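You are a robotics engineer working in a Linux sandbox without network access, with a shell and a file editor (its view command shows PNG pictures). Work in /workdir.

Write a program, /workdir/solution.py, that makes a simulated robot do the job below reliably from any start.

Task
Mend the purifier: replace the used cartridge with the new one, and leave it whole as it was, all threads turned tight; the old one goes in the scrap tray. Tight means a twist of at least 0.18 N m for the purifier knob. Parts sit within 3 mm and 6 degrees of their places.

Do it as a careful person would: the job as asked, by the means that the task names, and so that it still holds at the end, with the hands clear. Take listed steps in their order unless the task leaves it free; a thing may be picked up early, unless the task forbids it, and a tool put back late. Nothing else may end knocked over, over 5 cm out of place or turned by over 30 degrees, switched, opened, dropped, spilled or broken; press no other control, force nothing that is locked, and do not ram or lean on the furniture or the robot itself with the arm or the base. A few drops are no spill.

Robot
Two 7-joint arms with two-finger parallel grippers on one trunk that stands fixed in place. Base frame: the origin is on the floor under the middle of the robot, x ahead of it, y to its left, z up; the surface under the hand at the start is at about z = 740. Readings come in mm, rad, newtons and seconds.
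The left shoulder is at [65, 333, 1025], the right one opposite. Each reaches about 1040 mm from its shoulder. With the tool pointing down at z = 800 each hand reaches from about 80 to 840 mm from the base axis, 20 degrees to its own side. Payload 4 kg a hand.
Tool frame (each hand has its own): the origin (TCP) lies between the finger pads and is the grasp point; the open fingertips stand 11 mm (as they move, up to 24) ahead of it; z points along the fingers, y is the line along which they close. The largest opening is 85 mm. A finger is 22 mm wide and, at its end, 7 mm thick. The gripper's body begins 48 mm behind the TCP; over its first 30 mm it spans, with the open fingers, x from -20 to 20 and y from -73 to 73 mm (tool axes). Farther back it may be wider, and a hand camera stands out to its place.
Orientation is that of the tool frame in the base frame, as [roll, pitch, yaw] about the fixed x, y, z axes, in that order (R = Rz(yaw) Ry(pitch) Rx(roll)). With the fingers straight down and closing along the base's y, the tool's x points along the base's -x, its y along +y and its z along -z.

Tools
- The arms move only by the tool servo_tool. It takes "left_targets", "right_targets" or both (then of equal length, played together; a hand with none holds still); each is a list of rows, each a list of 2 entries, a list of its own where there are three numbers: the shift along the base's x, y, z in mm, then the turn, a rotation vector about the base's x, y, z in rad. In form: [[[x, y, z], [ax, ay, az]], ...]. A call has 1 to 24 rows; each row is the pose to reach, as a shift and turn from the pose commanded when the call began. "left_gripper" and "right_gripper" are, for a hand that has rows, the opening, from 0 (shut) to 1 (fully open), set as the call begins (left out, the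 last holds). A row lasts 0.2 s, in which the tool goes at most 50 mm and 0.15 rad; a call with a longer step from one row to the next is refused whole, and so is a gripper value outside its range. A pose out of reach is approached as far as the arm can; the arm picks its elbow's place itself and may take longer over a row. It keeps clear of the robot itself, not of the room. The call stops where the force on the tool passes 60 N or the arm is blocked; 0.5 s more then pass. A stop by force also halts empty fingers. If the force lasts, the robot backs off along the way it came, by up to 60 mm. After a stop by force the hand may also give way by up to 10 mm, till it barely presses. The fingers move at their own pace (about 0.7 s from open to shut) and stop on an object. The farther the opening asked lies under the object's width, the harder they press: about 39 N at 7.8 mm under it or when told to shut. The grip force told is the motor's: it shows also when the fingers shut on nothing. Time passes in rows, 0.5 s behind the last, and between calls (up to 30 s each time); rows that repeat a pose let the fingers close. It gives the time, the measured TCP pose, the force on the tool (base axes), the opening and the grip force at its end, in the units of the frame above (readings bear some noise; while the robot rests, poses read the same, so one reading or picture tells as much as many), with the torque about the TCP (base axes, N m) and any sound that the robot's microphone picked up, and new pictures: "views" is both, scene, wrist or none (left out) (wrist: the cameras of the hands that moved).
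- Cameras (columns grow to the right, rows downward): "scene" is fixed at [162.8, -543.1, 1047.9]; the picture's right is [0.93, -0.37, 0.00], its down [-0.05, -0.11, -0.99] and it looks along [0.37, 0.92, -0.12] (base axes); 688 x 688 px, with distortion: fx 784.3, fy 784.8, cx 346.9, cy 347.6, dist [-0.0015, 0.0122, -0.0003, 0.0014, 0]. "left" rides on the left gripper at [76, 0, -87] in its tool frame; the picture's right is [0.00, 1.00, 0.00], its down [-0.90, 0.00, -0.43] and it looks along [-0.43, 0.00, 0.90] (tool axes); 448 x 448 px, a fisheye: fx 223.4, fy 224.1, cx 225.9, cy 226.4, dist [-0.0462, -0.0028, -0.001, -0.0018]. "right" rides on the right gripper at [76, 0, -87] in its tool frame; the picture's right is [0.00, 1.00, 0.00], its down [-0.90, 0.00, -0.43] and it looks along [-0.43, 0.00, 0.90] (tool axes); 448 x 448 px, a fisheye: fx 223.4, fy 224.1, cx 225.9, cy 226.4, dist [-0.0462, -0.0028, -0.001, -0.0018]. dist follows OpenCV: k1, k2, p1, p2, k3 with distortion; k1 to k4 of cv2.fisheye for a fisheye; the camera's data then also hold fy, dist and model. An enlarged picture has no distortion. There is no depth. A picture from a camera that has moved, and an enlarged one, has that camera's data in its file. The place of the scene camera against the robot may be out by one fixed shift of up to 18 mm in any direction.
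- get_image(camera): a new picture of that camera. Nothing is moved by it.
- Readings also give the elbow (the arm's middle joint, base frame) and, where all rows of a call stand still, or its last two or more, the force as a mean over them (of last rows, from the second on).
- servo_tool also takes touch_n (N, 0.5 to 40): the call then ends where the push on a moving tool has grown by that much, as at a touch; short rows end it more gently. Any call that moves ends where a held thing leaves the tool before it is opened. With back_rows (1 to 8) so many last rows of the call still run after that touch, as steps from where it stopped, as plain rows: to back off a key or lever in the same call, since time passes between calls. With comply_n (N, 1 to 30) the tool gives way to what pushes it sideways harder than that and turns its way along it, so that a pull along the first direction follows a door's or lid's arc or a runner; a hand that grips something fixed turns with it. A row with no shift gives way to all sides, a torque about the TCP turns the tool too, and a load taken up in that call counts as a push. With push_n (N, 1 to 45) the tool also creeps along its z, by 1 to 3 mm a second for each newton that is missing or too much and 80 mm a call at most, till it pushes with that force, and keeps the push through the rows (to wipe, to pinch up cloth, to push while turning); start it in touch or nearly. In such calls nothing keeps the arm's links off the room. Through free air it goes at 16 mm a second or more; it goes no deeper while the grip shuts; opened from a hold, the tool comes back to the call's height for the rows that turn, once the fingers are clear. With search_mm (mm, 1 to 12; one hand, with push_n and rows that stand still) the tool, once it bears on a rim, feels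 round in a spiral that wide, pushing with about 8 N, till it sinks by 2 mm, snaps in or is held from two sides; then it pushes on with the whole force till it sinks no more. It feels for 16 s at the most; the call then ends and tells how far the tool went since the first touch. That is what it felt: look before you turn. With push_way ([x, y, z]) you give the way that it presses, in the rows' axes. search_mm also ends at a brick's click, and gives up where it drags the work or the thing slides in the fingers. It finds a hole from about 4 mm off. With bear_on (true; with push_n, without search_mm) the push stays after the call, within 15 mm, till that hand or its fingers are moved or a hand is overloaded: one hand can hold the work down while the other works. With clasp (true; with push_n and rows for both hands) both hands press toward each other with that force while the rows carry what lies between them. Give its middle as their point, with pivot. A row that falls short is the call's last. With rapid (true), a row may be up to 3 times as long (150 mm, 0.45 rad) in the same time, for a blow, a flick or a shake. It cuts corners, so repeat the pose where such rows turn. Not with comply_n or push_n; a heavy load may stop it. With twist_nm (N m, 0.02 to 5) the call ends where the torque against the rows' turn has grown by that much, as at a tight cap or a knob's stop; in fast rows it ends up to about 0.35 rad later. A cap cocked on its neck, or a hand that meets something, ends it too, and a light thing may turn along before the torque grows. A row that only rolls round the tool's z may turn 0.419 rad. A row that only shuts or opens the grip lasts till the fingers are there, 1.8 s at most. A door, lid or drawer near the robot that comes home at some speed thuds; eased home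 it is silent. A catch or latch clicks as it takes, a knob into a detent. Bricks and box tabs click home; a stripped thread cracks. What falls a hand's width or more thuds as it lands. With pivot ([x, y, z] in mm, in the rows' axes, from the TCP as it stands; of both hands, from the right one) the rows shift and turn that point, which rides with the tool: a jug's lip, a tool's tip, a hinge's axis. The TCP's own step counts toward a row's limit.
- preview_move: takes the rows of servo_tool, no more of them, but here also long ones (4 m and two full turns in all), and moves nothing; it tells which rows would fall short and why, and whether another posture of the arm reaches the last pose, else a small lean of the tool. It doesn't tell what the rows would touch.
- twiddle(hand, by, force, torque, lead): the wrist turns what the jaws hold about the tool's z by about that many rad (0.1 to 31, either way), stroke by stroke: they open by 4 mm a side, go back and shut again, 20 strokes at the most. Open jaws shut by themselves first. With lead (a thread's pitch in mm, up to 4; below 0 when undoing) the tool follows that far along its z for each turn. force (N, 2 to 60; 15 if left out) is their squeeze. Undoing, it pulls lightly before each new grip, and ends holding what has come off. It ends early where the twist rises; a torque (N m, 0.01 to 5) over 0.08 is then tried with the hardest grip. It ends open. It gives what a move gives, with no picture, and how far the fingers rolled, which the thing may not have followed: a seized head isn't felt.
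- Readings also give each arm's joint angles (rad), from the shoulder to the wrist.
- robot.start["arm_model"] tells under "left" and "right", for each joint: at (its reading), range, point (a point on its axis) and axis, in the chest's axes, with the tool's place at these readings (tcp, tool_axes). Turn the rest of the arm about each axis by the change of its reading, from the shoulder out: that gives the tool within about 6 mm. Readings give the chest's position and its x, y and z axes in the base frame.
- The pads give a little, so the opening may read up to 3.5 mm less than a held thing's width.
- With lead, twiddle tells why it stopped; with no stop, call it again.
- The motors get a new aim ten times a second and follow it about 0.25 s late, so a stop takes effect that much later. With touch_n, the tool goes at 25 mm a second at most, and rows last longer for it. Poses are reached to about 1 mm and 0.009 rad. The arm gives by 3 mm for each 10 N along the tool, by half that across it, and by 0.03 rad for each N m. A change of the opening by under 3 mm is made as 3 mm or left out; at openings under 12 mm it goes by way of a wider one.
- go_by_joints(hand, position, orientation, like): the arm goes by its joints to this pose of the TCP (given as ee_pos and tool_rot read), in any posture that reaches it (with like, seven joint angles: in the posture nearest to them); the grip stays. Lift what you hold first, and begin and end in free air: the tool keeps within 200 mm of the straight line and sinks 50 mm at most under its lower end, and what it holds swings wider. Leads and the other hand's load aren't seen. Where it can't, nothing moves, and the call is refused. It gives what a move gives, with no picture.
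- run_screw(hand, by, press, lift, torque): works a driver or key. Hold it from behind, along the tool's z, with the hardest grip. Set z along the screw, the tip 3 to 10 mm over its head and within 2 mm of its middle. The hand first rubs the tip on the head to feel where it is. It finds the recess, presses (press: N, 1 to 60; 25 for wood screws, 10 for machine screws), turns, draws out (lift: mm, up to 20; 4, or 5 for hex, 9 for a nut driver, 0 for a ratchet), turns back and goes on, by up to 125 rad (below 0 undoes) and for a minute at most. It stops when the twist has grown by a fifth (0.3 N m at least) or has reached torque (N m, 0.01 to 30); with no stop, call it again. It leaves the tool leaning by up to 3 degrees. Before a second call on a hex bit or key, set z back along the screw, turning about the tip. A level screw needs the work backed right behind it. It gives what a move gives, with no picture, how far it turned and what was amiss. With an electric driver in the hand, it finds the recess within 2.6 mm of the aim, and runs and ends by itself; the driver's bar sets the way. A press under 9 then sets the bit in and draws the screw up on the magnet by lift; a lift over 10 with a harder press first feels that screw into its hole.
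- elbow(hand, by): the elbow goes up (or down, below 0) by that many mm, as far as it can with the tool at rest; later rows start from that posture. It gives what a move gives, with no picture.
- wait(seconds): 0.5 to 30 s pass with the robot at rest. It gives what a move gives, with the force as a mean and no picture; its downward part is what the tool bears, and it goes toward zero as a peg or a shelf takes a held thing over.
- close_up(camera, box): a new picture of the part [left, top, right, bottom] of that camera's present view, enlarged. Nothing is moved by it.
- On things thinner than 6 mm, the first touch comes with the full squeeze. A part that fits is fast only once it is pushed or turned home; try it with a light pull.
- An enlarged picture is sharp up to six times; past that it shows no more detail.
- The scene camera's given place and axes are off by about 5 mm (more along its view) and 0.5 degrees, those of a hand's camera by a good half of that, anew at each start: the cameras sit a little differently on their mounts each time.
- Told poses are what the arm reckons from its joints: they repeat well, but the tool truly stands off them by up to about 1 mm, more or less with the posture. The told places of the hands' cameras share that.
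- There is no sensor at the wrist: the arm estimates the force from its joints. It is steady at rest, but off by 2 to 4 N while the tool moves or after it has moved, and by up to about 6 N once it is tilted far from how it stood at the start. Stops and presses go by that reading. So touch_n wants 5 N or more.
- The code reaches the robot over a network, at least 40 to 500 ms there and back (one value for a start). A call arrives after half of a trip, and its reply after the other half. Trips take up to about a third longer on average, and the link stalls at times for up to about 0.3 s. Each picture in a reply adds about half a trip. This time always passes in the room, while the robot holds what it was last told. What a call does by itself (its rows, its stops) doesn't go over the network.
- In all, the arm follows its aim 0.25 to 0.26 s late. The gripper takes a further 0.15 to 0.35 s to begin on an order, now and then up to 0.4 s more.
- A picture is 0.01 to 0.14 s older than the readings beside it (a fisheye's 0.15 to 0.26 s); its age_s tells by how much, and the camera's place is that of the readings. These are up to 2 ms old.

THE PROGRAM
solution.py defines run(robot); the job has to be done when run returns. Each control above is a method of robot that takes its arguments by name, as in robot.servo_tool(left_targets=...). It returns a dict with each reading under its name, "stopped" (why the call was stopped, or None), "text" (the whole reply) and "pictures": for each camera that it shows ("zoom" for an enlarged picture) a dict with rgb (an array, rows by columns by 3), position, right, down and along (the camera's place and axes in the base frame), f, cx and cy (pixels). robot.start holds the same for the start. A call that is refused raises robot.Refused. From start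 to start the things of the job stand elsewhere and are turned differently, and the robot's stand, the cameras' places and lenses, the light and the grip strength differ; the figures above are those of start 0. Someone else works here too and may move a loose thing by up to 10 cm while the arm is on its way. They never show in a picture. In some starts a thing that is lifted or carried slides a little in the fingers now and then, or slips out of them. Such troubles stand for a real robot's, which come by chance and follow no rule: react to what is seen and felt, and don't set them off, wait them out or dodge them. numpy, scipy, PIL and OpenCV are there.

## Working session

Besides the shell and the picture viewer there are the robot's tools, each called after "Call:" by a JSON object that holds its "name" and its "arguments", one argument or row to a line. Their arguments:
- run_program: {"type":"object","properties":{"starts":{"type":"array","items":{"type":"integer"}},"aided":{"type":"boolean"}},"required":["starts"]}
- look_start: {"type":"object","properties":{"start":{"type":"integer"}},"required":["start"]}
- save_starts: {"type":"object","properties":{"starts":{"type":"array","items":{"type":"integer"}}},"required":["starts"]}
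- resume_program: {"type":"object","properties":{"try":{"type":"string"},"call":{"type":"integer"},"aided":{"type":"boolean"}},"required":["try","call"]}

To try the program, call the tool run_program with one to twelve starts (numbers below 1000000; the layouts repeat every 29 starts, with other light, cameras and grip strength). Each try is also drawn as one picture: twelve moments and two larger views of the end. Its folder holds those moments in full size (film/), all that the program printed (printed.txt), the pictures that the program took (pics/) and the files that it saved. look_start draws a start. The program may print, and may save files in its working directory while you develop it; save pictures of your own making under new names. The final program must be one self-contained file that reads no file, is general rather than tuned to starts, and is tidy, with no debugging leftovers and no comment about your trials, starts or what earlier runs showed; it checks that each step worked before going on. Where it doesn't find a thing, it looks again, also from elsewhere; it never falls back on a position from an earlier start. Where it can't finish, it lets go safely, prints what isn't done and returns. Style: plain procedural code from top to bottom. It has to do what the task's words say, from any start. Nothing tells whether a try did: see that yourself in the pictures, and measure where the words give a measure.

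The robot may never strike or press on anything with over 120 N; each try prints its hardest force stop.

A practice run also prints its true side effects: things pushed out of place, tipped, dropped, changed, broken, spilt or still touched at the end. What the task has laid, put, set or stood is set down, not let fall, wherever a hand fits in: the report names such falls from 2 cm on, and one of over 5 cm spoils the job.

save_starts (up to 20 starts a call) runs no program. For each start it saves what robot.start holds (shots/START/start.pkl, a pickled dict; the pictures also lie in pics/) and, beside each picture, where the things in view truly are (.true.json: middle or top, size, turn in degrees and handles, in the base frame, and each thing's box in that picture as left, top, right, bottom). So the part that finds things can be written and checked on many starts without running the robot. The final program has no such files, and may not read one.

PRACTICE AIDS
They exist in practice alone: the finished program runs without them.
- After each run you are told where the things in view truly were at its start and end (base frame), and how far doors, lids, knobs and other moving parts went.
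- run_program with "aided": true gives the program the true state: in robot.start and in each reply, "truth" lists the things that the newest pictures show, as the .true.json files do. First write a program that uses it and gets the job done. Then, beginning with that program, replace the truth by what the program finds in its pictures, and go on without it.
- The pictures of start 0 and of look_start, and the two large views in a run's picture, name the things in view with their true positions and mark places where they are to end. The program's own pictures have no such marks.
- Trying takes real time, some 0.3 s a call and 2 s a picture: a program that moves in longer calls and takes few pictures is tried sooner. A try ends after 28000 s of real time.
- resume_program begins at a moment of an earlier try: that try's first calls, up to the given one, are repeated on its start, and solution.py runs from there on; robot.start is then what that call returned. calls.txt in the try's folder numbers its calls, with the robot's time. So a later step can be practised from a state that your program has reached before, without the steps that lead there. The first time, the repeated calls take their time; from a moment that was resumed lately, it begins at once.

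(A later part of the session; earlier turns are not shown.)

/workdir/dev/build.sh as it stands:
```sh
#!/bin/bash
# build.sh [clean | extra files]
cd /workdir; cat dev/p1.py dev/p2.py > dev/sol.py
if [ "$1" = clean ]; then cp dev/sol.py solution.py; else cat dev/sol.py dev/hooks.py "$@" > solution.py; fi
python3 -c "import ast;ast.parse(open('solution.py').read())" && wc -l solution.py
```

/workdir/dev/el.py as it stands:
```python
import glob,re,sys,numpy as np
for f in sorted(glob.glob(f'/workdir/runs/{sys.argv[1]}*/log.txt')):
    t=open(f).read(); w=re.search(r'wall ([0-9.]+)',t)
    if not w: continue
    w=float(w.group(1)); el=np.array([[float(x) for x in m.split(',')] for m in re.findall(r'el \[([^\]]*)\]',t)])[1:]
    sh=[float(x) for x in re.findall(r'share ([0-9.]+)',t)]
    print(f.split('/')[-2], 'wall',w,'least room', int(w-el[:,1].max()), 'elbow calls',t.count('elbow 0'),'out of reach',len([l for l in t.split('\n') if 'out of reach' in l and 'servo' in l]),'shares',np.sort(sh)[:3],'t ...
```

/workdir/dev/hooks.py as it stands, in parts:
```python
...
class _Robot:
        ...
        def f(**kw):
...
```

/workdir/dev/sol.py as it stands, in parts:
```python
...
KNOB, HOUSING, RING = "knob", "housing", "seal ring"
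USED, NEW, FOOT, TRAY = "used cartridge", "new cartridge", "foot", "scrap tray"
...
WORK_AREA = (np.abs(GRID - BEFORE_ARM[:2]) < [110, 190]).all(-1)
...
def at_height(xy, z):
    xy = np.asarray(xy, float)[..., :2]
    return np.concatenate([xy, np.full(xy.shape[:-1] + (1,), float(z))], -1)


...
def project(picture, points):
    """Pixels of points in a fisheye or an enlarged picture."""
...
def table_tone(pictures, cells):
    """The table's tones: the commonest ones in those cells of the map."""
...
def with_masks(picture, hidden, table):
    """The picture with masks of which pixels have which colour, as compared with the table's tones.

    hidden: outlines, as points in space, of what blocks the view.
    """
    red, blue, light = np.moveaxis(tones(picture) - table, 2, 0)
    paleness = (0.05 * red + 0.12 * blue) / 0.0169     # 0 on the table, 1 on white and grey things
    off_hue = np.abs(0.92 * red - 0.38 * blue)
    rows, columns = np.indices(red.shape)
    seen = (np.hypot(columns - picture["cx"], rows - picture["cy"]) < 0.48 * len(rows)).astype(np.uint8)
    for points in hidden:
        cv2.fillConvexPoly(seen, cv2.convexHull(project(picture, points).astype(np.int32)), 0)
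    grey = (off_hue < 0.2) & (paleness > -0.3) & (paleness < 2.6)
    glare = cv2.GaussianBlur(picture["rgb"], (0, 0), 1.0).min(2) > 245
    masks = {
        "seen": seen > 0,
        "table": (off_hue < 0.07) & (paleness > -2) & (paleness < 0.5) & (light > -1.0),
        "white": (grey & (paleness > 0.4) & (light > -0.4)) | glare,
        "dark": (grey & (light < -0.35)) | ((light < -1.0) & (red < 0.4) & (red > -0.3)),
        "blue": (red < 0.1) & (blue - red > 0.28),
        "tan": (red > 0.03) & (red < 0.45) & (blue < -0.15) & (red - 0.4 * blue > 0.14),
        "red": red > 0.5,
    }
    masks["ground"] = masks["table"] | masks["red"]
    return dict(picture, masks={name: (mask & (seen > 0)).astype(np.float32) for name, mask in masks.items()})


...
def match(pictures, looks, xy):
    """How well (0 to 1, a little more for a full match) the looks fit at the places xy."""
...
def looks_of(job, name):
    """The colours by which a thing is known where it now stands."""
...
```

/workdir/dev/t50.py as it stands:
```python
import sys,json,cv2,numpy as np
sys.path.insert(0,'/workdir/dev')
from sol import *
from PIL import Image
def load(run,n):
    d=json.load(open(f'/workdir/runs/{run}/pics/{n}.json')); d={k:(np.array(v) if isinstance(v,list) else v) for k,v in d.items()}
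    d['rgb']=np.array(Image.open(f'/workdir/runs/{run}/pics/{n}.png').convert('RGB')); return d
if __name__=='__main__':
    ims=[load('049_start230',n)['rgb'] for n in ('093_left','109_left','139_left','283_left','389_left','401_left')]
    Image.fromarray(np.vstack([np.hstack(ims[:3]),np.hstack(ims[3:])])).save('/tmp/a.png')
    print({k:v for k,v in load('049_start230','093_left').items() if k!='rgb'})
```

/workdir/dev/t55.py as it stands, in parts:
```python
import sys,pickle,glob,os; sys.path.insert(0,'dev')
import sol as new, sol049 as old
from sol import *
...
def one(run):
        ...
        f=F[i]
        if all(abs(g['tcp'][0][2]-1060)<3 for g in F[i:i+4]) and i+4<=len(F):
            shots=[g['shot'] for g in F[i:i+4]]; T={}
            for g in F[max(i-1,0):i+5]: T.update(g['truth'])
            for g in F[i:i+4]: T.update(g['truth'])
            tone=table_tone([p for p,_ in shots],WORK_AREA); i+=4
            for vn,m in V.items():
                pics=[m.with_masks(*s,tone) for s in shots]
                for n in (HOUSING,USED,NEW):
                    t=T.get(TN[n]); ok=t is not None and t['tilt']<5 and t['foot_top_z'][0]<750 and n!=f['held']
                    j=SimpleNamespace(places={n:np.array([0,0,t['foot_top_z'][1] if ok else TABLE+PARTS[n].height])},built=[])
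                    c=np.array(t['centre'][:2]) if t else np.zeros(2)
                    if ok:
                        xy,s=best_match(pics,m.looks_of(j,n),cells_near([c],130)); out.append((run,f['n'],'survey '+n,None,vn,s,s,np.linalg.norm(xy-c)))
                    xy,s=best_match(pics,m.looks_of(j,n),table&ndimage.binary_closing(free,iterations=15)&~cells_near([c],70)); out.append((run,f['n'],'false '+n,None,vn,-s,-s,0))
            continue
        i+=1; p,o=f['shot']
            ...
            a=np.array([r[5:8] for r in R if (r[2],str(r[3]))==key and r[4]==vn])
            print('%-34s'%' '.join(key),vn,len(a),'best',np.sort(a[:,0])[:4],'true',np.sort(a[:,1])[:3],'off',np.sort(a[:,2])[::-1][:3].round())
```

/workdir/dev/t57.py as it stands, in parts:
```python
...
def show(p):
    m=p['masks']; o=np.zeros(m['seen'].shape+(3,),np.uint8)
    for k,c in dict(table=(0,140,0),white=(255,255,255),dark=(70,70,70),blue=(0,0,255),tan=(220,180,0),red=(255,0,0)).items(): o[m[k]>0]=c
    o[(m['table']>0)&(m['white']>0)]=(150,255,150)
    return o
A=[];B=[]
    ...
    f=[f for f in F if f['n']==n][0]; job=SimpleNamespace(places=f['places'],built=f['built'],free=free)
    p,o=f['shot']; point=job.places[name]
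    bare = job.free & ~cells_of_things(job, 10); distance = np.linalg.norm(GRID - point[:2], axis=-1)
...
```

View /tmp/a.png

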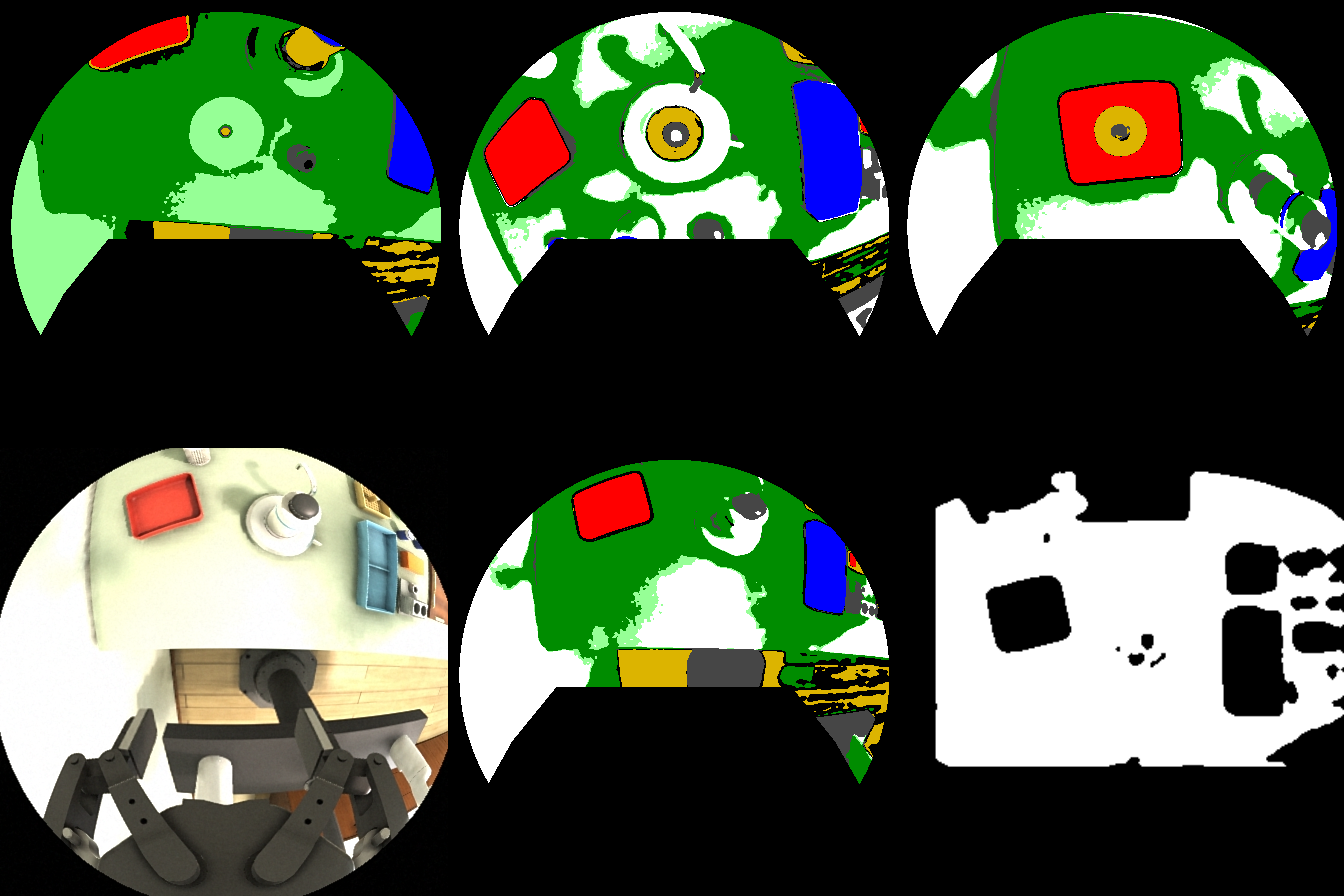

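```bash
cd /workdir; awk '$1>=412 && $1<=425' runs/058_start230/log.txt | grep "match\|SURVEY\|fit" | cut -c1-260; awk '$1>=440 && $1<=460' runs/058_start230/log.txt | grep "match 4 dark\|match 1 dark\|fit\|LOCATE" | cut -c1-200;  sed -i 's/^for n,name,xy in .*/for n,name,xy in ((104,FOOT,(644,201)),(447,KNOB,(542,223))):/; s/point=job.places\[name\]/job.places.setdefault(name,at_height(xy,764)); point=job.places[name]/' dev/t57.py; cat >> dev/t57.py <<'E'
G=[f for f in F if 415<f['n']<424]; tone=table_tone([f['shot'][0] for f in G],WORK_AREA); Q=[with_masks(*f['shot'],tone) for f in G]
job=SimpleNamespace(places={KNOB:at_height((542,223),764)},built=[])
print([(l[0],'%.2f'%match(Q,[l],np.array([[542,223]]))[0]) for l in looks_of(job,KNOB)])
for q in Q[:2]:
    c=project(q,job.places[KNOB]).astype(int); A.append(crop(q['rgb'])); B.append(crop(show(q)))
Image.fromarray(np.vstack([np.hstack(A),np.hstack(B)])).save('/tmp/a.png')
E
cd dev; python3 t57.py | tail -5
```

```text
423  869.2   match 4 not table white 5894 -> [638.39 193.3 ] 0.04
423  869.2   match 4 dark ground 5632 -> [545.6  233.33] 0.18
423  869.2   match 4 dark ground 43652 -> [702.7 -96. ] 0.98
423  869.2 SURVEY {'foot': array([644.36, 200.69, 762.  ]), 'scrap tray': array([686.39, 414.83, 770.  ]), 'used cartridge': array([685.87, 415.19, 824.  ]), 'knob': array([702.7, -96. , 764. ])} front 396.0 wall 601.0 spout 330 true {'foot': (array([652., 185
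425  872.7   match 1 dark ground 555 -> [702.3  -92.25] 0.02
441  900.9   match 4 dark ground 5639 -> [549.28 227.38] 0.69
441  900.9   match 4 dark ground 44642 -> [ 705.2  -165.97] 0.99
443  904.3   match 1 dark ground 550 -> [ 666. -170.] 0.00
459  930.1   match 4 dark ground 5639 -> [543.26 223.3 ] 1.03
447 knob [542. 223. 764.] [-0.   -0.01  5.57] [('dark', '0.05'), ('dark', '0.00'), ('not dark', '1.05'), ('ground', '1.05'), ('ground', '1.03')] (array([548.57, 224.87]), np.float64(0.06894306612044222))
     7 [[0.04, 0.05, 0.05], [-0.08, -0.08, -0.07], [-0.93, -0.88, -0.82]]
     14 [[0.04, 0.05, 0.06], [-0.09, -0.08, -0.08], [-0.88, -0.84, -0.78]]
     26 [[-0.05, -0.0, 0.0], [-0.24, -0.15, -0.09], [-0.59, -0.05, -0.03]]
[('dark', '0.60'), ('dark', '0.02'), ('not dark', '1.03'), ('ground', '1.03'), ('ground', '1.05')]
```

View /tmp/a.png

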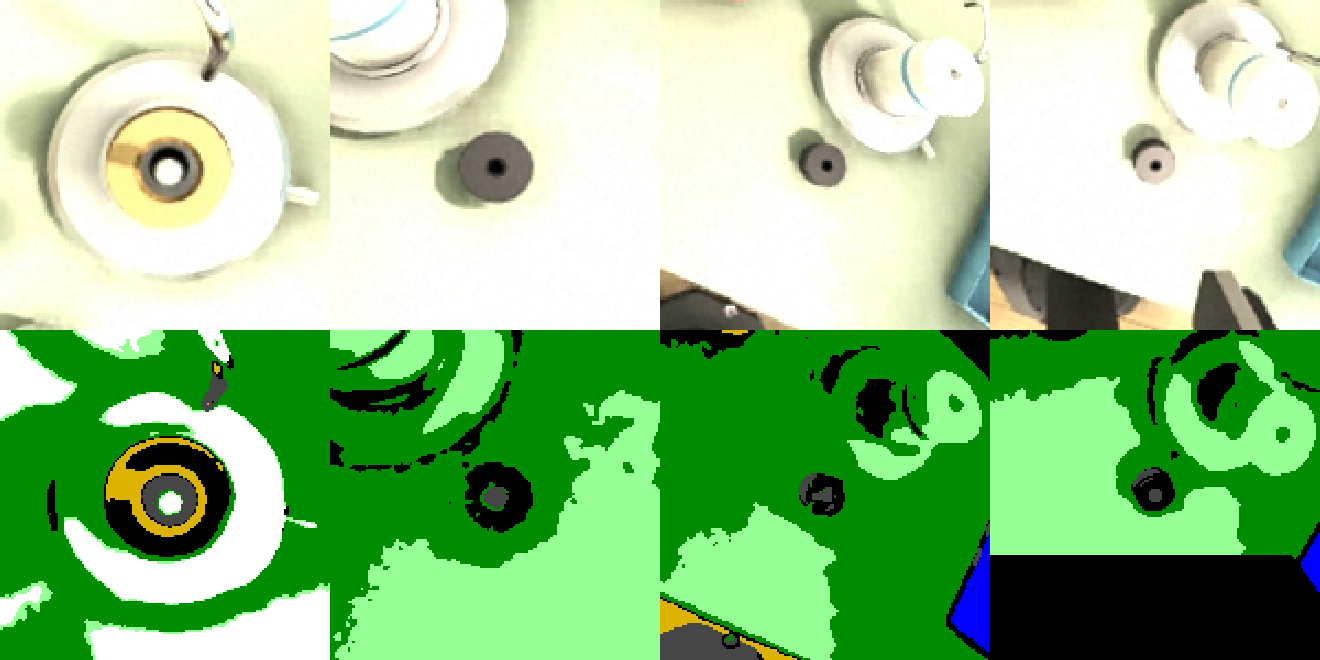

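```bash
cd /workdir; cp dev/sol.py dev/sol058.py; python3 - <<'E'
p=open('/workdir/dev/p1.py').read()
old='"tan": (red > 0.03) & (red < 0.45) & (blue < -0.15) & (red - 0.4 * blue > 0.14),'
new='"tan": (red > -0.03) & (red < 0.45) & (blue < -0.15) & (red - 0.4 * blue > 0.08),'
assert old in p; p=p.replace(old,new)
old='''"dark": (grey & (light < -0.35)) | ((light < -1.0) & (red < 0.4) & (red > -0.3)),'''
new='''"dark": ((grey | warm_grey) & (light < -0.35)) | ((light < -1.0) & (red < 0.4) & (red > -0.3)),'''
assert old in p; p=p.replace(old,new)
old='''    glare = cv2'''
new='''    warm_grey = (red > 0.03) & (red < 0.12) & (np.abs(blue) < 0.12)     # as it shows beside a washed-out table
    glare = cv2'''
assert old in p; p=p.replace(old,new)
open('/workdir/dev/p1.py','w').write(p)
t=open('/workdir/dev/t55.py').read()
t=t.replace('sol049 as old','sol058 as old').replace("for n in (HOUSING,USED,NEW):","for n in (USED,NEW,KNOB):")
t=t.replace("""            print('%-34s'%' '.join(key),vn,len(a),'best',np.sort(a[:,0])[:4],'true',np.sort(a[:,1])[:3],'off',np.sort(a[:,2])[::-1][:3].round())""","""            print('%-24s'%' '.join(key).replace('None','') if vn=='old' else '',vn,len(a),np.sort(a[:,0])[:3],'%.2f'%a[:,0].mean(),'off',np.sort(a[:,2])[::-1][:2].round(),end='\\n'*(vn=='new'))""")
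open('/workdir/dev/t55.py','w').write(t)
E
dev/build.sh; (cd dev; python3 t57.py | grep "^[0-9\[]" | cut -c1-250); python3 dev/t55.py 'runs/*'
```

```text
1312 solution.py
104 foot [643.69 200.66 762.  ] [-0.   -0.12  5.53] [('not table', '1.05'), ('not table', '0.98'), ('white', '1.00'), ('table', '1.05'), ('tan', '1.05'), ('tan', '1.05'), ('not tan', '1.05')] (array([645.3 , 200.93]), np.float64(1.033564106747508))
447 knob [542. 223. 764.] [-0.   -0.01  5.57] [('dark', '1.05'), ('dark', '1.05'), ('not dark', '1.05'), ('ground', '1.05'), ('ground', '1.03')] (array([542.54, 223.12]), np.float64(1.0468750029802323))
[('dark', '1.01'), ('dark', '0.78'), ('not dark', '1.03'), ('ground', '1.03'), ('ground', '1.05')]
false knob               old 262 [-1.04 -1.03 -1.02] -0.83 off [0. 0.] new 262 [-1.04 -1.03 -1.03] -0.83 off [0. 0.]
false new cartridge      old 262 [-0.9  -0.89 -0.86] -0.40 off [0. 0.] new 262 [-0.9  -0.89 -0.86] -0.40 off [0. 0.]
false used cartridge     old 262 [-0.92 -0.91 -0.87] -0.62 off [0. 0.] new 262 [-0.97 -0.96 -0.92] -0.66 off [0. 0.]
foot                     old 55 [1.03 1.04 1.04] 1.05 off [10.  8.] new 55 [1.03 1.04 1.04] 1.05 off [10.  8.]
foot housing             old 156 [1.04 1.04 1.05] 1.05 off [6. 4.] new 156 [1.04 1.04 1.05] 1.05 off [6. 4.]
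foot knob                old 218 [1.03 1.03 1.03] 1.05 off [5. 5.] new 218 [1.03 1.03 1.03] 1.05 off [5. 5.]
foot new cartridge       old 96 [1.04 1.04 1.04] 1.05 off [2. 2.] new 96 [1.04 1.04 1.04] 1.05 off [2. 2.]
foot seal ring           old 147 [1.04 1.04 1.04] 1.05 off [3. 3.] new 147 [1.04 1.04 1.04] 1.05 off [3. 3.]
foot used cartridge      old 57 [0.35 1.04 1.04] 1.04 off [8. 3.] new 57 [1.03 1.04 1.04] 1.05 off [3. 2.]
housing                  old 104 [1.05 1.05 1.05] 1.05 off [7. 5.] new 104 [1.05 1.05 1.05] 1.05 off [7. 5.]
knob                     old 119 [0.55 1.03 1.04] 1.05 off [5. 3.] new 119 [1.03 1.04 1.04] 1.05 off [5. 3.]
new cartridge            old 66 [1.04 1.04 1.04] 1.05 off [2. 2.] new 66 [1.04 1.04 1.04] 1.05 off [2. 2.]
scrap tray               old 219 [1.02 1.02 1.03] 1.05 off [4. 4.] new 219 [1.02 1.02 1.03] 1.05 off [4. 4.]
seal ring                old 116 [1.04 1.04 1.04] 1.05 off [3. 3.] new 116 [1.04 1.04 1.04] 1.05 off [3. 3.]
survey knob              old 151 [0.81 0.95 0.96] 1.03 off [11. 10.] new 151 [0.95 0.96 0.98] 1.03 off [11. 10.]
survey new cartridge     old 155 [0.86 0.9  0.93] 1.03 off [8. 8.] new 155 [0.86 0.9  0.93] 1.03 off [8. 8.]
survey used cartridge    old 162 [0.88 0.98 0.99] 1.02 off [16.  9.] new 162 [0.88 0.98 0.99] 1.02 off [16.  9.]
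used cartridge           old 168 [1.05 1.05 1.05] 1.05 off [2. 2.] new 168 [1.05 1.05 1.05] 1.05 off [2. 2.]
```

Call:
{"name": "run_program", "arguments": {
  "starts": [210,1010,1049,1003,1038,211,219,1025],
  "aided": true
}}

```text
start 210: the program ran to its end; ended at 858 s after 276 calls; force stops 0; side effects: none; picture: runs/059_start210/film.png
truly, at the start (base frame, mm): purifier foot middle [572.0, 161.0, 808.0], turned -45.0 degrees; new cartridge middle [718.0, 382.0, 780.0], turned -95.0 degrees; purifier housing middle [555.0, 156.0, 813.0], turned -45.0 degrees; purifier knob middle [555.0, 156.0, 876.0], turned -45.0 degrees; scrap tray top [694.0, 488.0, 744.0], turned 148.0 degrees; water pump middle [497.0, -145.0, 766.0], turned -90.0 degrees; water basin middle [547.0, -15.0, 760.0], turned -90.0 degrees; scrap tray middle [694.0, 488.0, 755.0], turned 148.0 degrees; battery cover middle [592.0, -145.0, 755.0], turned -90.0 degrees
truly, at the end (base frame, mm): purifier foot middle [572.0, 161.0, 808.0], turned -45.0 degrees; purifier housing middle [556.0, 156.0, 813.0], turned -63.0 degrees; purifier knob middle [556.0, 156.0, 876.0], turned -128.0 degrees; used cartridge middle [695.0, 489.0, 784.0], turned -58.0 degrees; scrap tray top [694.0, 488.0, 744.0], turned 148.0 degrees; scrap tray middle [694.0, 488.0, 755.0], turned 148.0 degrees; leaflet middle [906.0, 288.0, 873.0], turned -90.0 degrees; water pump middle [497.0, -145.0, 766.0], turned -90.0 degrees; battery cover middle [592.0, -145.0, 755.0], turned -90.0 degrees
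Setback: the knob doesn't show between the fingers
Done: the new cartridge is in, the knob is tight and the used cartridge is in the tray.
no arm contact

start 1010: the program ran to its end; ended at 1104 s after 435 calls; force stops 0; side effects: none; picture: runs/059_start1010/film.png
truly, at the start (base frame, mm): purifier foot middle [388.0, 60.0, 808.0], turned -114.0 degrees; new cartridge middle [496.0, 249.0, 780.0], turned -101.0 degrees; purifier housing middle [377.0, 74.0, 813.0], turned -114.0 degrees; purifier knob middle [377.0, 74.0, 876.0], turned -114.0 degrees; scrap tray top [472.0, 392.0, 744.0], turned -177.0 degrees; water basin middle [397.0, -115.0, 760.0], turned -90.0 degrees; noodle strainer middle [569.0, -115.0, 761.0], turned -90.0 degrees; battery middle [507.0, -210.0, 765.0], turned -90.0 degrees; scrap tray middle [472.0, 392.0, 755.0], turned -177.0 degrees; water pump middle [347.0, -245.0, 766.0], turned -90.0 degrees; battery cover middle [442.0, -245.0, 755.0], turned -90.0 degrees; dipping cup middle [582.0, -218.0, 762.0], turned -90.0 degrees; battery middle [507.0, -280.0, 765.0], turned -90.0 degrees; pump spout middle [578.0, -287.0, 753.0], turned 80.0 degrees
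truly, at the end (base frame, mm): purifier foot middle [388.0, 60.0, 808.0], turned -114.0 degrees; purifier housing middle [377.0, 74.0, 813.0], turned -118.0 degrees; purifier knob middle [377.0, 74.0, 876.0], turned -51.0 degrees; used cartridge middle [473.0, 393.0, 784.0], turned -101.0 degrees; scrap tray top [472.0, 392.0, 744.0], turned -177.0 degrees; scrap tray middle [472.0, 392.0, 755.0], turned -177.0 degrees; battery cover middle [442.0, -245.0, 755.0], turned -90.0 degrees; water pump middle [347.0, -245.0, 766.0], turned -90.0 degrees; battery middle [507.0, -280.0, 765.0], turned -90.0 degrees; battery middle [507.0, -210.0, 765.0], turned -90.0 degrees; leaflet middle [747.0, 200.0, 873.0], turned -95.0 degrees; water basin middle [397.0, -115.0, 760.0], turned -90.0 degrees; pump spout middle [578.0, -287.0, 753.0], turned 80.0 degrees; dipping cup middle [582.0, -218.0, 762.0], turned -90.0 degrees
Setback: the knob slipped out of the fingers
Done: the new cartridge is in, the knob is tight and the used cartridge is in the tray.
no arm contact

start 1049: the program ran to its end; ended at 731 s after 253 calls; force stops 0; side effects: none; picture: runs/059_start1049/film.png
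truly, at the start (base frame, mm): purifier foot middle [507.0, 62.0, 808.0], turned -115.0 degrees; new cartridge middle [627.0, 209.0, 780.0], turned -83.0 degrees; purifier housing middle [496.0, 76.0, 813.0], turned -115.0 degrees; purifier knob middle [496.0, 76.0, 876.0], turned -115.0 degrees; scrap tray top [457.0, 274.0, 744.0], turned -51.0 degrees; water basin middle [547.0, -115.0, 760.0], turned -90.0 degrees; water pump middle [497.0, -245.0, 766.0], turned -90.0 degrees; battery cover middle [592.0, -245.0, 755.0], turned -90.0 degrees; battery middle [657.0, -210.0, 765.0], turned -90.0 degrees; scrap tray middle [457.0, 274.0, 755.0], turned -51.0 degrees; battery middle [657.0, -280.0, 765.0], turned -90.0 degrees; noodle strainer middle [719.0, -115.0, 761.0], turned -90.0 degrees; dipping cup middle [732.0, -218.0, 762.0], turned -90.0 degrees
truly, at the end (base frame, mm): purifier foot middle [507.0, 62.0, 808.0], turned -115.0 degrees; purifier housing middle [496.0, 76.0, 813.0], turned 155.0 degrees; purifier knob middle [496.0, 76.0, 876.0], turned 87.0 degrees; used cartridge middle [458.0, 273.0, 784.0], turned -92.0 degrees; scrap tray top [457.0, 274.0, 744.0], turned -51.0 degrees; scrap tray middle [457.0, 274.0, 755.0], turned -51.0 degrees; water pump middle [497.0, -245.0, 766.0], turned -90.0 degrees; battery cover middle [592.0, -245.0, 755.0], turned -90.0 degrees; leaflet middle [803.0, 255.0, 873.0], turned -89.0 degrees; water basin middle [547.0, -115.0, 760.0], turned -90.0 degrees
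Done: the new cartridge is in, the knob is tight and the used cartridge is in the tray.
no arm contact

start 1003: the program ran to its end; ended at 787 s after 257 calls; force stops 0; side effects: none; picture: runs/059_start1003/film.png
truly, at the start (base frame, mm): purifier foot middle [508.0, 91.0, 808.0], turned -136.0 degrees; new cartridge middle [750.0, 226.0, 780.0], turned -110.0 degrees; purifier housing middle [503.0, 107.0, 813.0], turned -136.0 degrees; purifier knob middle [503.0, 107.0, 876.0], turned -136.0 degrees; scrap tray top [703.0, 382.0, 744.0], turned 86.0 degrees; water basin middle [547.0, -115.0, 760.0], turned -90.0 degrees; water pump middle [497.0, -245.0, 766.0], turned -90.0 degrees; scrap tray middle [703.0, 382.0, 755.0], turned 86.0 degrees; battery cover middle [592.0, -245.0, 755.0], turned -90.0 degrees
truly, at the end (base frame, mm): purifier foot middle [508.0, 91.0, 808.0], turned -136.0 degrees; purifier housing middle [503.0, 108.0, 813.0], turned -125.0 degrees; purifier knob middle [503.0, 108.0, 876.0], turned -92.0 degrees; used cartridge middle [703.0, 384.0, 784.0], turned -99.0 degrees; scrap tray top [703.0, 382.0, 744.0], turned 86.0 degrees; scrap tray middle [703.0, 382.0, 755.0], turned 86.0 degrees; leaflet middle [924.0, 216.0, 873.0], turned -90.0 degrees; water pump middle [497.0, -245.0, 766.0], turned -90.0 degrees; battery cover middle [592.0, -245.0, 755.0], turned -90.0 degrees; water basin middle [547.0, -115.0, 760.0], turned -90.0 degrees
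Done: the new cartridge is in, the knob is tight and the used cartridge is in the tray.
no arm contact

start 1038: the program ran to its end; ended at 443 s after 130 calls; force stops 0; side effects: none; picture: runs/059_start1038/film.png
truly, at the start (base frame, mm): purifier foot middle [380.0, 131.0, 808.0], turned -141.0 degrees; new cartridge middle [530.0, 332.0, 780.0], turned -96.0 degrees; purifier housing middle [377.0, 149.0, 813.0], turned -141.0 degrees; purifier knob middle [377.0, 149.0, 876.0], turned -141.0 degrees; scrap tray top [516.0, 445.0, 744.0], turned -79.0 degrees; scrap tray middle [516.0, 445.0, 755.0], turned -79.0 degrees; water basin middle [397.0, -65.0, 760.0], turned -90.0 degrees; noodle strainer middle [569.0, -65.0, 761.0], turned -90.0 degrees; battery middle [507.0, -160.0, 765.0], turned -90.0 degrees; water pump middle [347.0, -195.0, 766.0], turned -90.0 degrees; battery cover middle [442.0, -195.0, 755.0], turned -90.0 degrees; battery middle [507.0, -230.0, 765.0], turned -90.0 degrees; dipping cup middle [582.0, -168.0, 762.0], turned -90.0 degrees
truly, at the end (base frame, mm): purifier foot middle [380.0, 131.0, 808.0], turned -141.0 degrees; new cartridge middle [530.0, 332.0, 780.0], turned -96.0 degrees; purifier housing middle [377.0, 149.0, 813.0], turned -141.0 degrees; purifier knob middle [325.0, 482.0, 758.0], turned 128.0 degrees; scrap tray top [516.0, 445.0, 744.0], turned -79.0 degrees; battery middle [507.0, -160.0, 765.0], turned -90.0 degrees; water basin middle [397.0, -65.0, 760.0], turned -90.0 degrees; noodle strainer middle [569.0, -65.0, 761.0], turned -90.0 degrees; battery cover middle [442.0, -195.0, 755.0], turned -90.0 degrees; dipping cup middle [582.0, -168.0, 762.0], turned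 -90.0 degrees; battery middle [507.0, -230.0, 765.0], turned -90.0 degrees; water pump middle [347.0, -195.0, 766.0], turned -90.0 degrees; pump spout middle [578.0, -237.0, 753.0], turned 80.0 degrees; leaflet middle [731.0, 248.0, 873.0], turned -88.0 degrees
Setback: the knob slipped out of the fingers
Setback: the knob doesn't show anywhere within reach
Setback: the knob doesn't show anywhere within reach
Setback: the knob doesn't show anywhere within reach
Setback: the knob doesn't show anywhere within reach
Setback: the knob doesn't show anywhere within reach
Stopped, as the knob doesn't show anywhere within reach. Not done: knob to the table, housing to the table, seal ring to the table, used cartridge to the scrap tray, new cartridge to the foot, seal ring to the foot, housing to the foot, knob to the foot
no arm contact

start 211: the program ran to its end; ended at 986 s after 358 calls; force stops 0; side effects: none; picture: runs/059_start211/film.png
truly, at the start (base frame, mm): purifier foot middle [626.0, 101.0, 808.0], turned -123.0 degrees; new cartridge middle [699.0, 241.0, 780.0], turned -119.0 degrees; purifier housing middle [618.0, 116.0, 813.0], turned -123.0 degrees; purifier knob middle [618.0, 116.0, 876.0], turned -123.0 degrees; scrap tray top [573.0, 346.0, 744.0], turned 143.0 degrees; scrap tray middle [573.0, 346.0, 755.0], turned 143.0 degrees; water basin middle [597.0, -115.0, 760.0], turned -90.0 degrees; water pump middle [547.0, -245.0, 766.0], turned -90.0 degrees; battery cover middle [642.0, -245.0, 755.0], turned -90.0 degrees
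truly, at the end (base frame, mm): purifier foot middle [626.0, 101.0, 808.0], turned -123.0 degrees; purifier housing middle [618.0, 116.0, 813.0], turned -122.0 degrees; purifier knob middle [618.0, 116.0, 876.0], turned 70.0 degrees; used cartridge middle [574.0, 347.0, 784.0], turned -102.0 degrees; scrap tray top [573.0, 346.0, 744.0], turned 143.0 degrees; scrap tray middle [573.0, 346.0, 755.0], turned 143.0 degrees; water pump middle [547.0, -245.0, 766.0], turned -90.0 degrees; battery cover middle [642.0, -245.0, 755.0], turned -90.0 degrees
Setback: the knob slipped out of the fingers
Done: the new cartridge is in, the knob is tight and the used cartridge is in the tray.
no arm contact

start 219: the program ran to its end; ended at 912 s after 287 calls; force stops 0; side effects: none; picture: runs/059_start219/film.png
truly, at the start (base frame, mm): purifier foot middle [577.0, 61.0, 808.0], turned -101.0 degrees; new cartridge middle [718.0, 325.0, 780.0], turned -87.0 degrees; purifier housing middle [564.0, 72.0, 813.0], turned -101.0 degrees; purifier knob middle [564.0, 72.0, 876.0], turned -101.0 degrees; scrap tray top [518.0, 348.0, 744.0], turned -68.0 degrees; scrap tray middle [518.0, 348.0, 755.0], turned -68.0 degrees; water basin middle [547.0, -115.0, 760.0], turned -90.0 degrees; water pump middle [497.0, -245.0, 766.0], turned -90.0 degrees; battery cover middle [592.0, -245.0, 755.0], turned -90.0 degrees; battery middle [657.0, -210.0, 765.0], turned -90.0 degrees
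truly, at the end (base frame, mm): purifier foot middle [577.0, 61.0, 808.0], turned -101.0 degrees; purifier housing middle [563.0, 72.0, 813.0], turned -101.0 degrees; purifier knob middle [564.0, 72.0, 876.0], turned -139.0 degrees; used cartridge middle [518.0, 349.0, 784.0], turned -73.0 degrees; scrap tray top [518.0, 348.0, 744.0], turned -68.0 degrees; scrap tray middle [518.0, 348.0, 755.0], turned -68.0 degrees; water pump middle [497.0, -245.0, 766.0], turned -90.0 degrees; battery cover middle [592.0, -245.0, 755.0], turned -90.0 degrees; leaflet middle [858.0, 211.0, 873.0], turned -89.0 degrees; water basin middle [547.0, -115.0, 760.0], turned -90.0 degrees
Setback: the knob slipped out of the fingers
Done: the new cartridge is in, the knob is tight and the used cartridge is in the tray.
no arm contact

start 1025: the program ran to its end; ended at 756 s after 256 calls; force stops 0; side effects: none; picture: runs/059_start1025/film.png
truly, at the start (base frame, mm): purifier foot middle [602.0, 101.0, 808.0], turned -123.0 degrees; new cartridge middle [730.0, 190.0, 780.0], turned -108.0 degrees; purifier housing middle [593.0, 116.0, 813.0], turned -123.0 degrees; purifier knob middle [593.0, 116.0, 876.0], turned -123.0 degrees; scrap tray top [591.0, 372.0, 744.0], turned -82.0 degrees; scrap tray middle [591.0, 372.0, 755.0], turned -82.0 degrees; water basin middle [547.0, -115.0, 760.0], turned -90.0 degrees; water pump middle [497.0, -245.0, 766.0], turned -90.0 degrees
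truly, at the end (base frame, mm): purifier foot middle [602.0, 101.0, 808.0], turned -123.0 degrees; purifier housing middle [593.0, 116.0, 813.0], turned -118.0 degrees; purifier knob middle [593.0, 116.0, 876.0], turned -85.0 degrees; used cartridge middle [591.0, 374.0, 784.0], turned -97.0 degrees; scrap tray top [592.0, 372.0, 744.0], turned -82.0 degrees; scrap tray middle [592.0, 372.0, 755.0], turned -82.0 degrees; water pump middle [497.0, -245.0, 766.0], turned -90.0 degrees; battery cover middle [592.0, -245.0, 755.0], turned -90.0 degrees; leaflet middle [913.0, 233.0, 873.0], turned -86.0 degrees; water basin middle [547.0, -115.0, 760.0], turned -90.0 degrees
Done: the new cartridge is in, the knob is tight and the used cartridge is in the tray.
no arm contact
```

```bash
cd /workdir; python3 dev/el.py 059
```

```text
059_start1003 wall 493.0 least room 143 elbow calls 2 out of reach 0 shares [0.64 0.69 0.73] tight ['64.0', '44.0']
059_start1010 wall 484.0 least room 148 elbow calls 1 out of reach 0 shares [0.32 0.33 0.35] tight ['80.0', '63.0']
059_start1025 wall 490.0 least room 139 elbow calls 0 out of reach 0 shares [0.67 0.67 0.7 ] tight ['60.0', '38.0']
059_start1038 wall 541.0 least room 213 elbow calls 0 out of reach 0 shares [0.97 0.99 0.99] tight []
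059_start1049 wall 490.0 least room 145 elbow calls 0 out of reach 0 shares [0.72 0.74 0.74] tight ['-135.0', '-158.0']
059_start210 wall 609.25 least room 207 elbow calls 0 out of reach 0 shares [0.23 0.67 0.67] tight ['-65.0', '-83.0']
059_start211 wall 484.0 least room 141 elbow calls 3 out of reach 0 shares [0.39 0.4  0.43] tight ['-145.0', '-167.0']
059_start219 wall 493.0 least room 148 elbow calls 0 out of reach 0 shares [0.64 0.69 0.74] tight ['-19.0', '-38.0']
```

```bash
cd /workdir; ls dev runs | head -120; wc -l dev/p1.py dev/p2.py; cat dev/build.sh
```

```text
dev:
a.png
b.png
build.sh
e1.py
e2.py
e3.py
e4.py
e5.py
e6.py
e7.py
el.py
elbow.npy
ev.sh
hooks.py
lg.sh
lib.py
m_left_0.png
m_left_12.png
m_left_24.png
m_scene_0.png
m_scene_12.png
m_scene_24.png
mk.py
mont.py
p1.bak044
p1.bak049
p1.py
p1_b.py
p1_old.py
p2.bak044
p2.bak049
p2.py
p2_b.py
p2_old.py
sol.py
sol045.py
sol049.py
sol058.py
summ.py
t1.py
t10.py
t11.py
t12.py
t13.py
t14.py
t15.py
t16.py
t17.py
t2.py
t20.py
t21.py
t22.py
t23.py
t24.py
t25.py
t26.py
t27.py
t28.py
t29.py
t3.py
t30.py
t31.pkl
t31.py
t32.py
t33.py
t34.pkl
t34.py
t35.py
t4.py
t5.py
t50.py
t51.py
t52.py
t53.py
t54.py
t55.pkl
t55.py
t56.py
t57.py
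t6.py
t7.py
t8.py
t9.py
v1.py
v2.py
v3.py
v4.py
v5.py
x1.py
x2.py
x3.py
x4.py
x49.py
x5.py
x6.py
x7.py
x8.py
x9.py
xr.py

runs:
002_start1
004_start1
005_start0
006_start0
007_start0
008_start0
009_start0
010_start1
010_start27
010_start6
010_start7
011_start11
011_start14
011_start16
011_start2
011_start27
011_start6
012_start0
  423 dev/p1.py
  813 dev/p2.py
 1236 total
#!/bin/bash
# build.sh [clean | extra files]
cd /workdir; cat dev/p1.py dev/p2.py > dev/sol.py
if [ "$1" = clean ]; then cp dev/sol.py solution.py; else cat dev/sol.py dev/hooks.py "$@" > solution.py; fi
python3 -c "import ast;ast.parse(open('solution.py').read())" && wc -l solution.py
```

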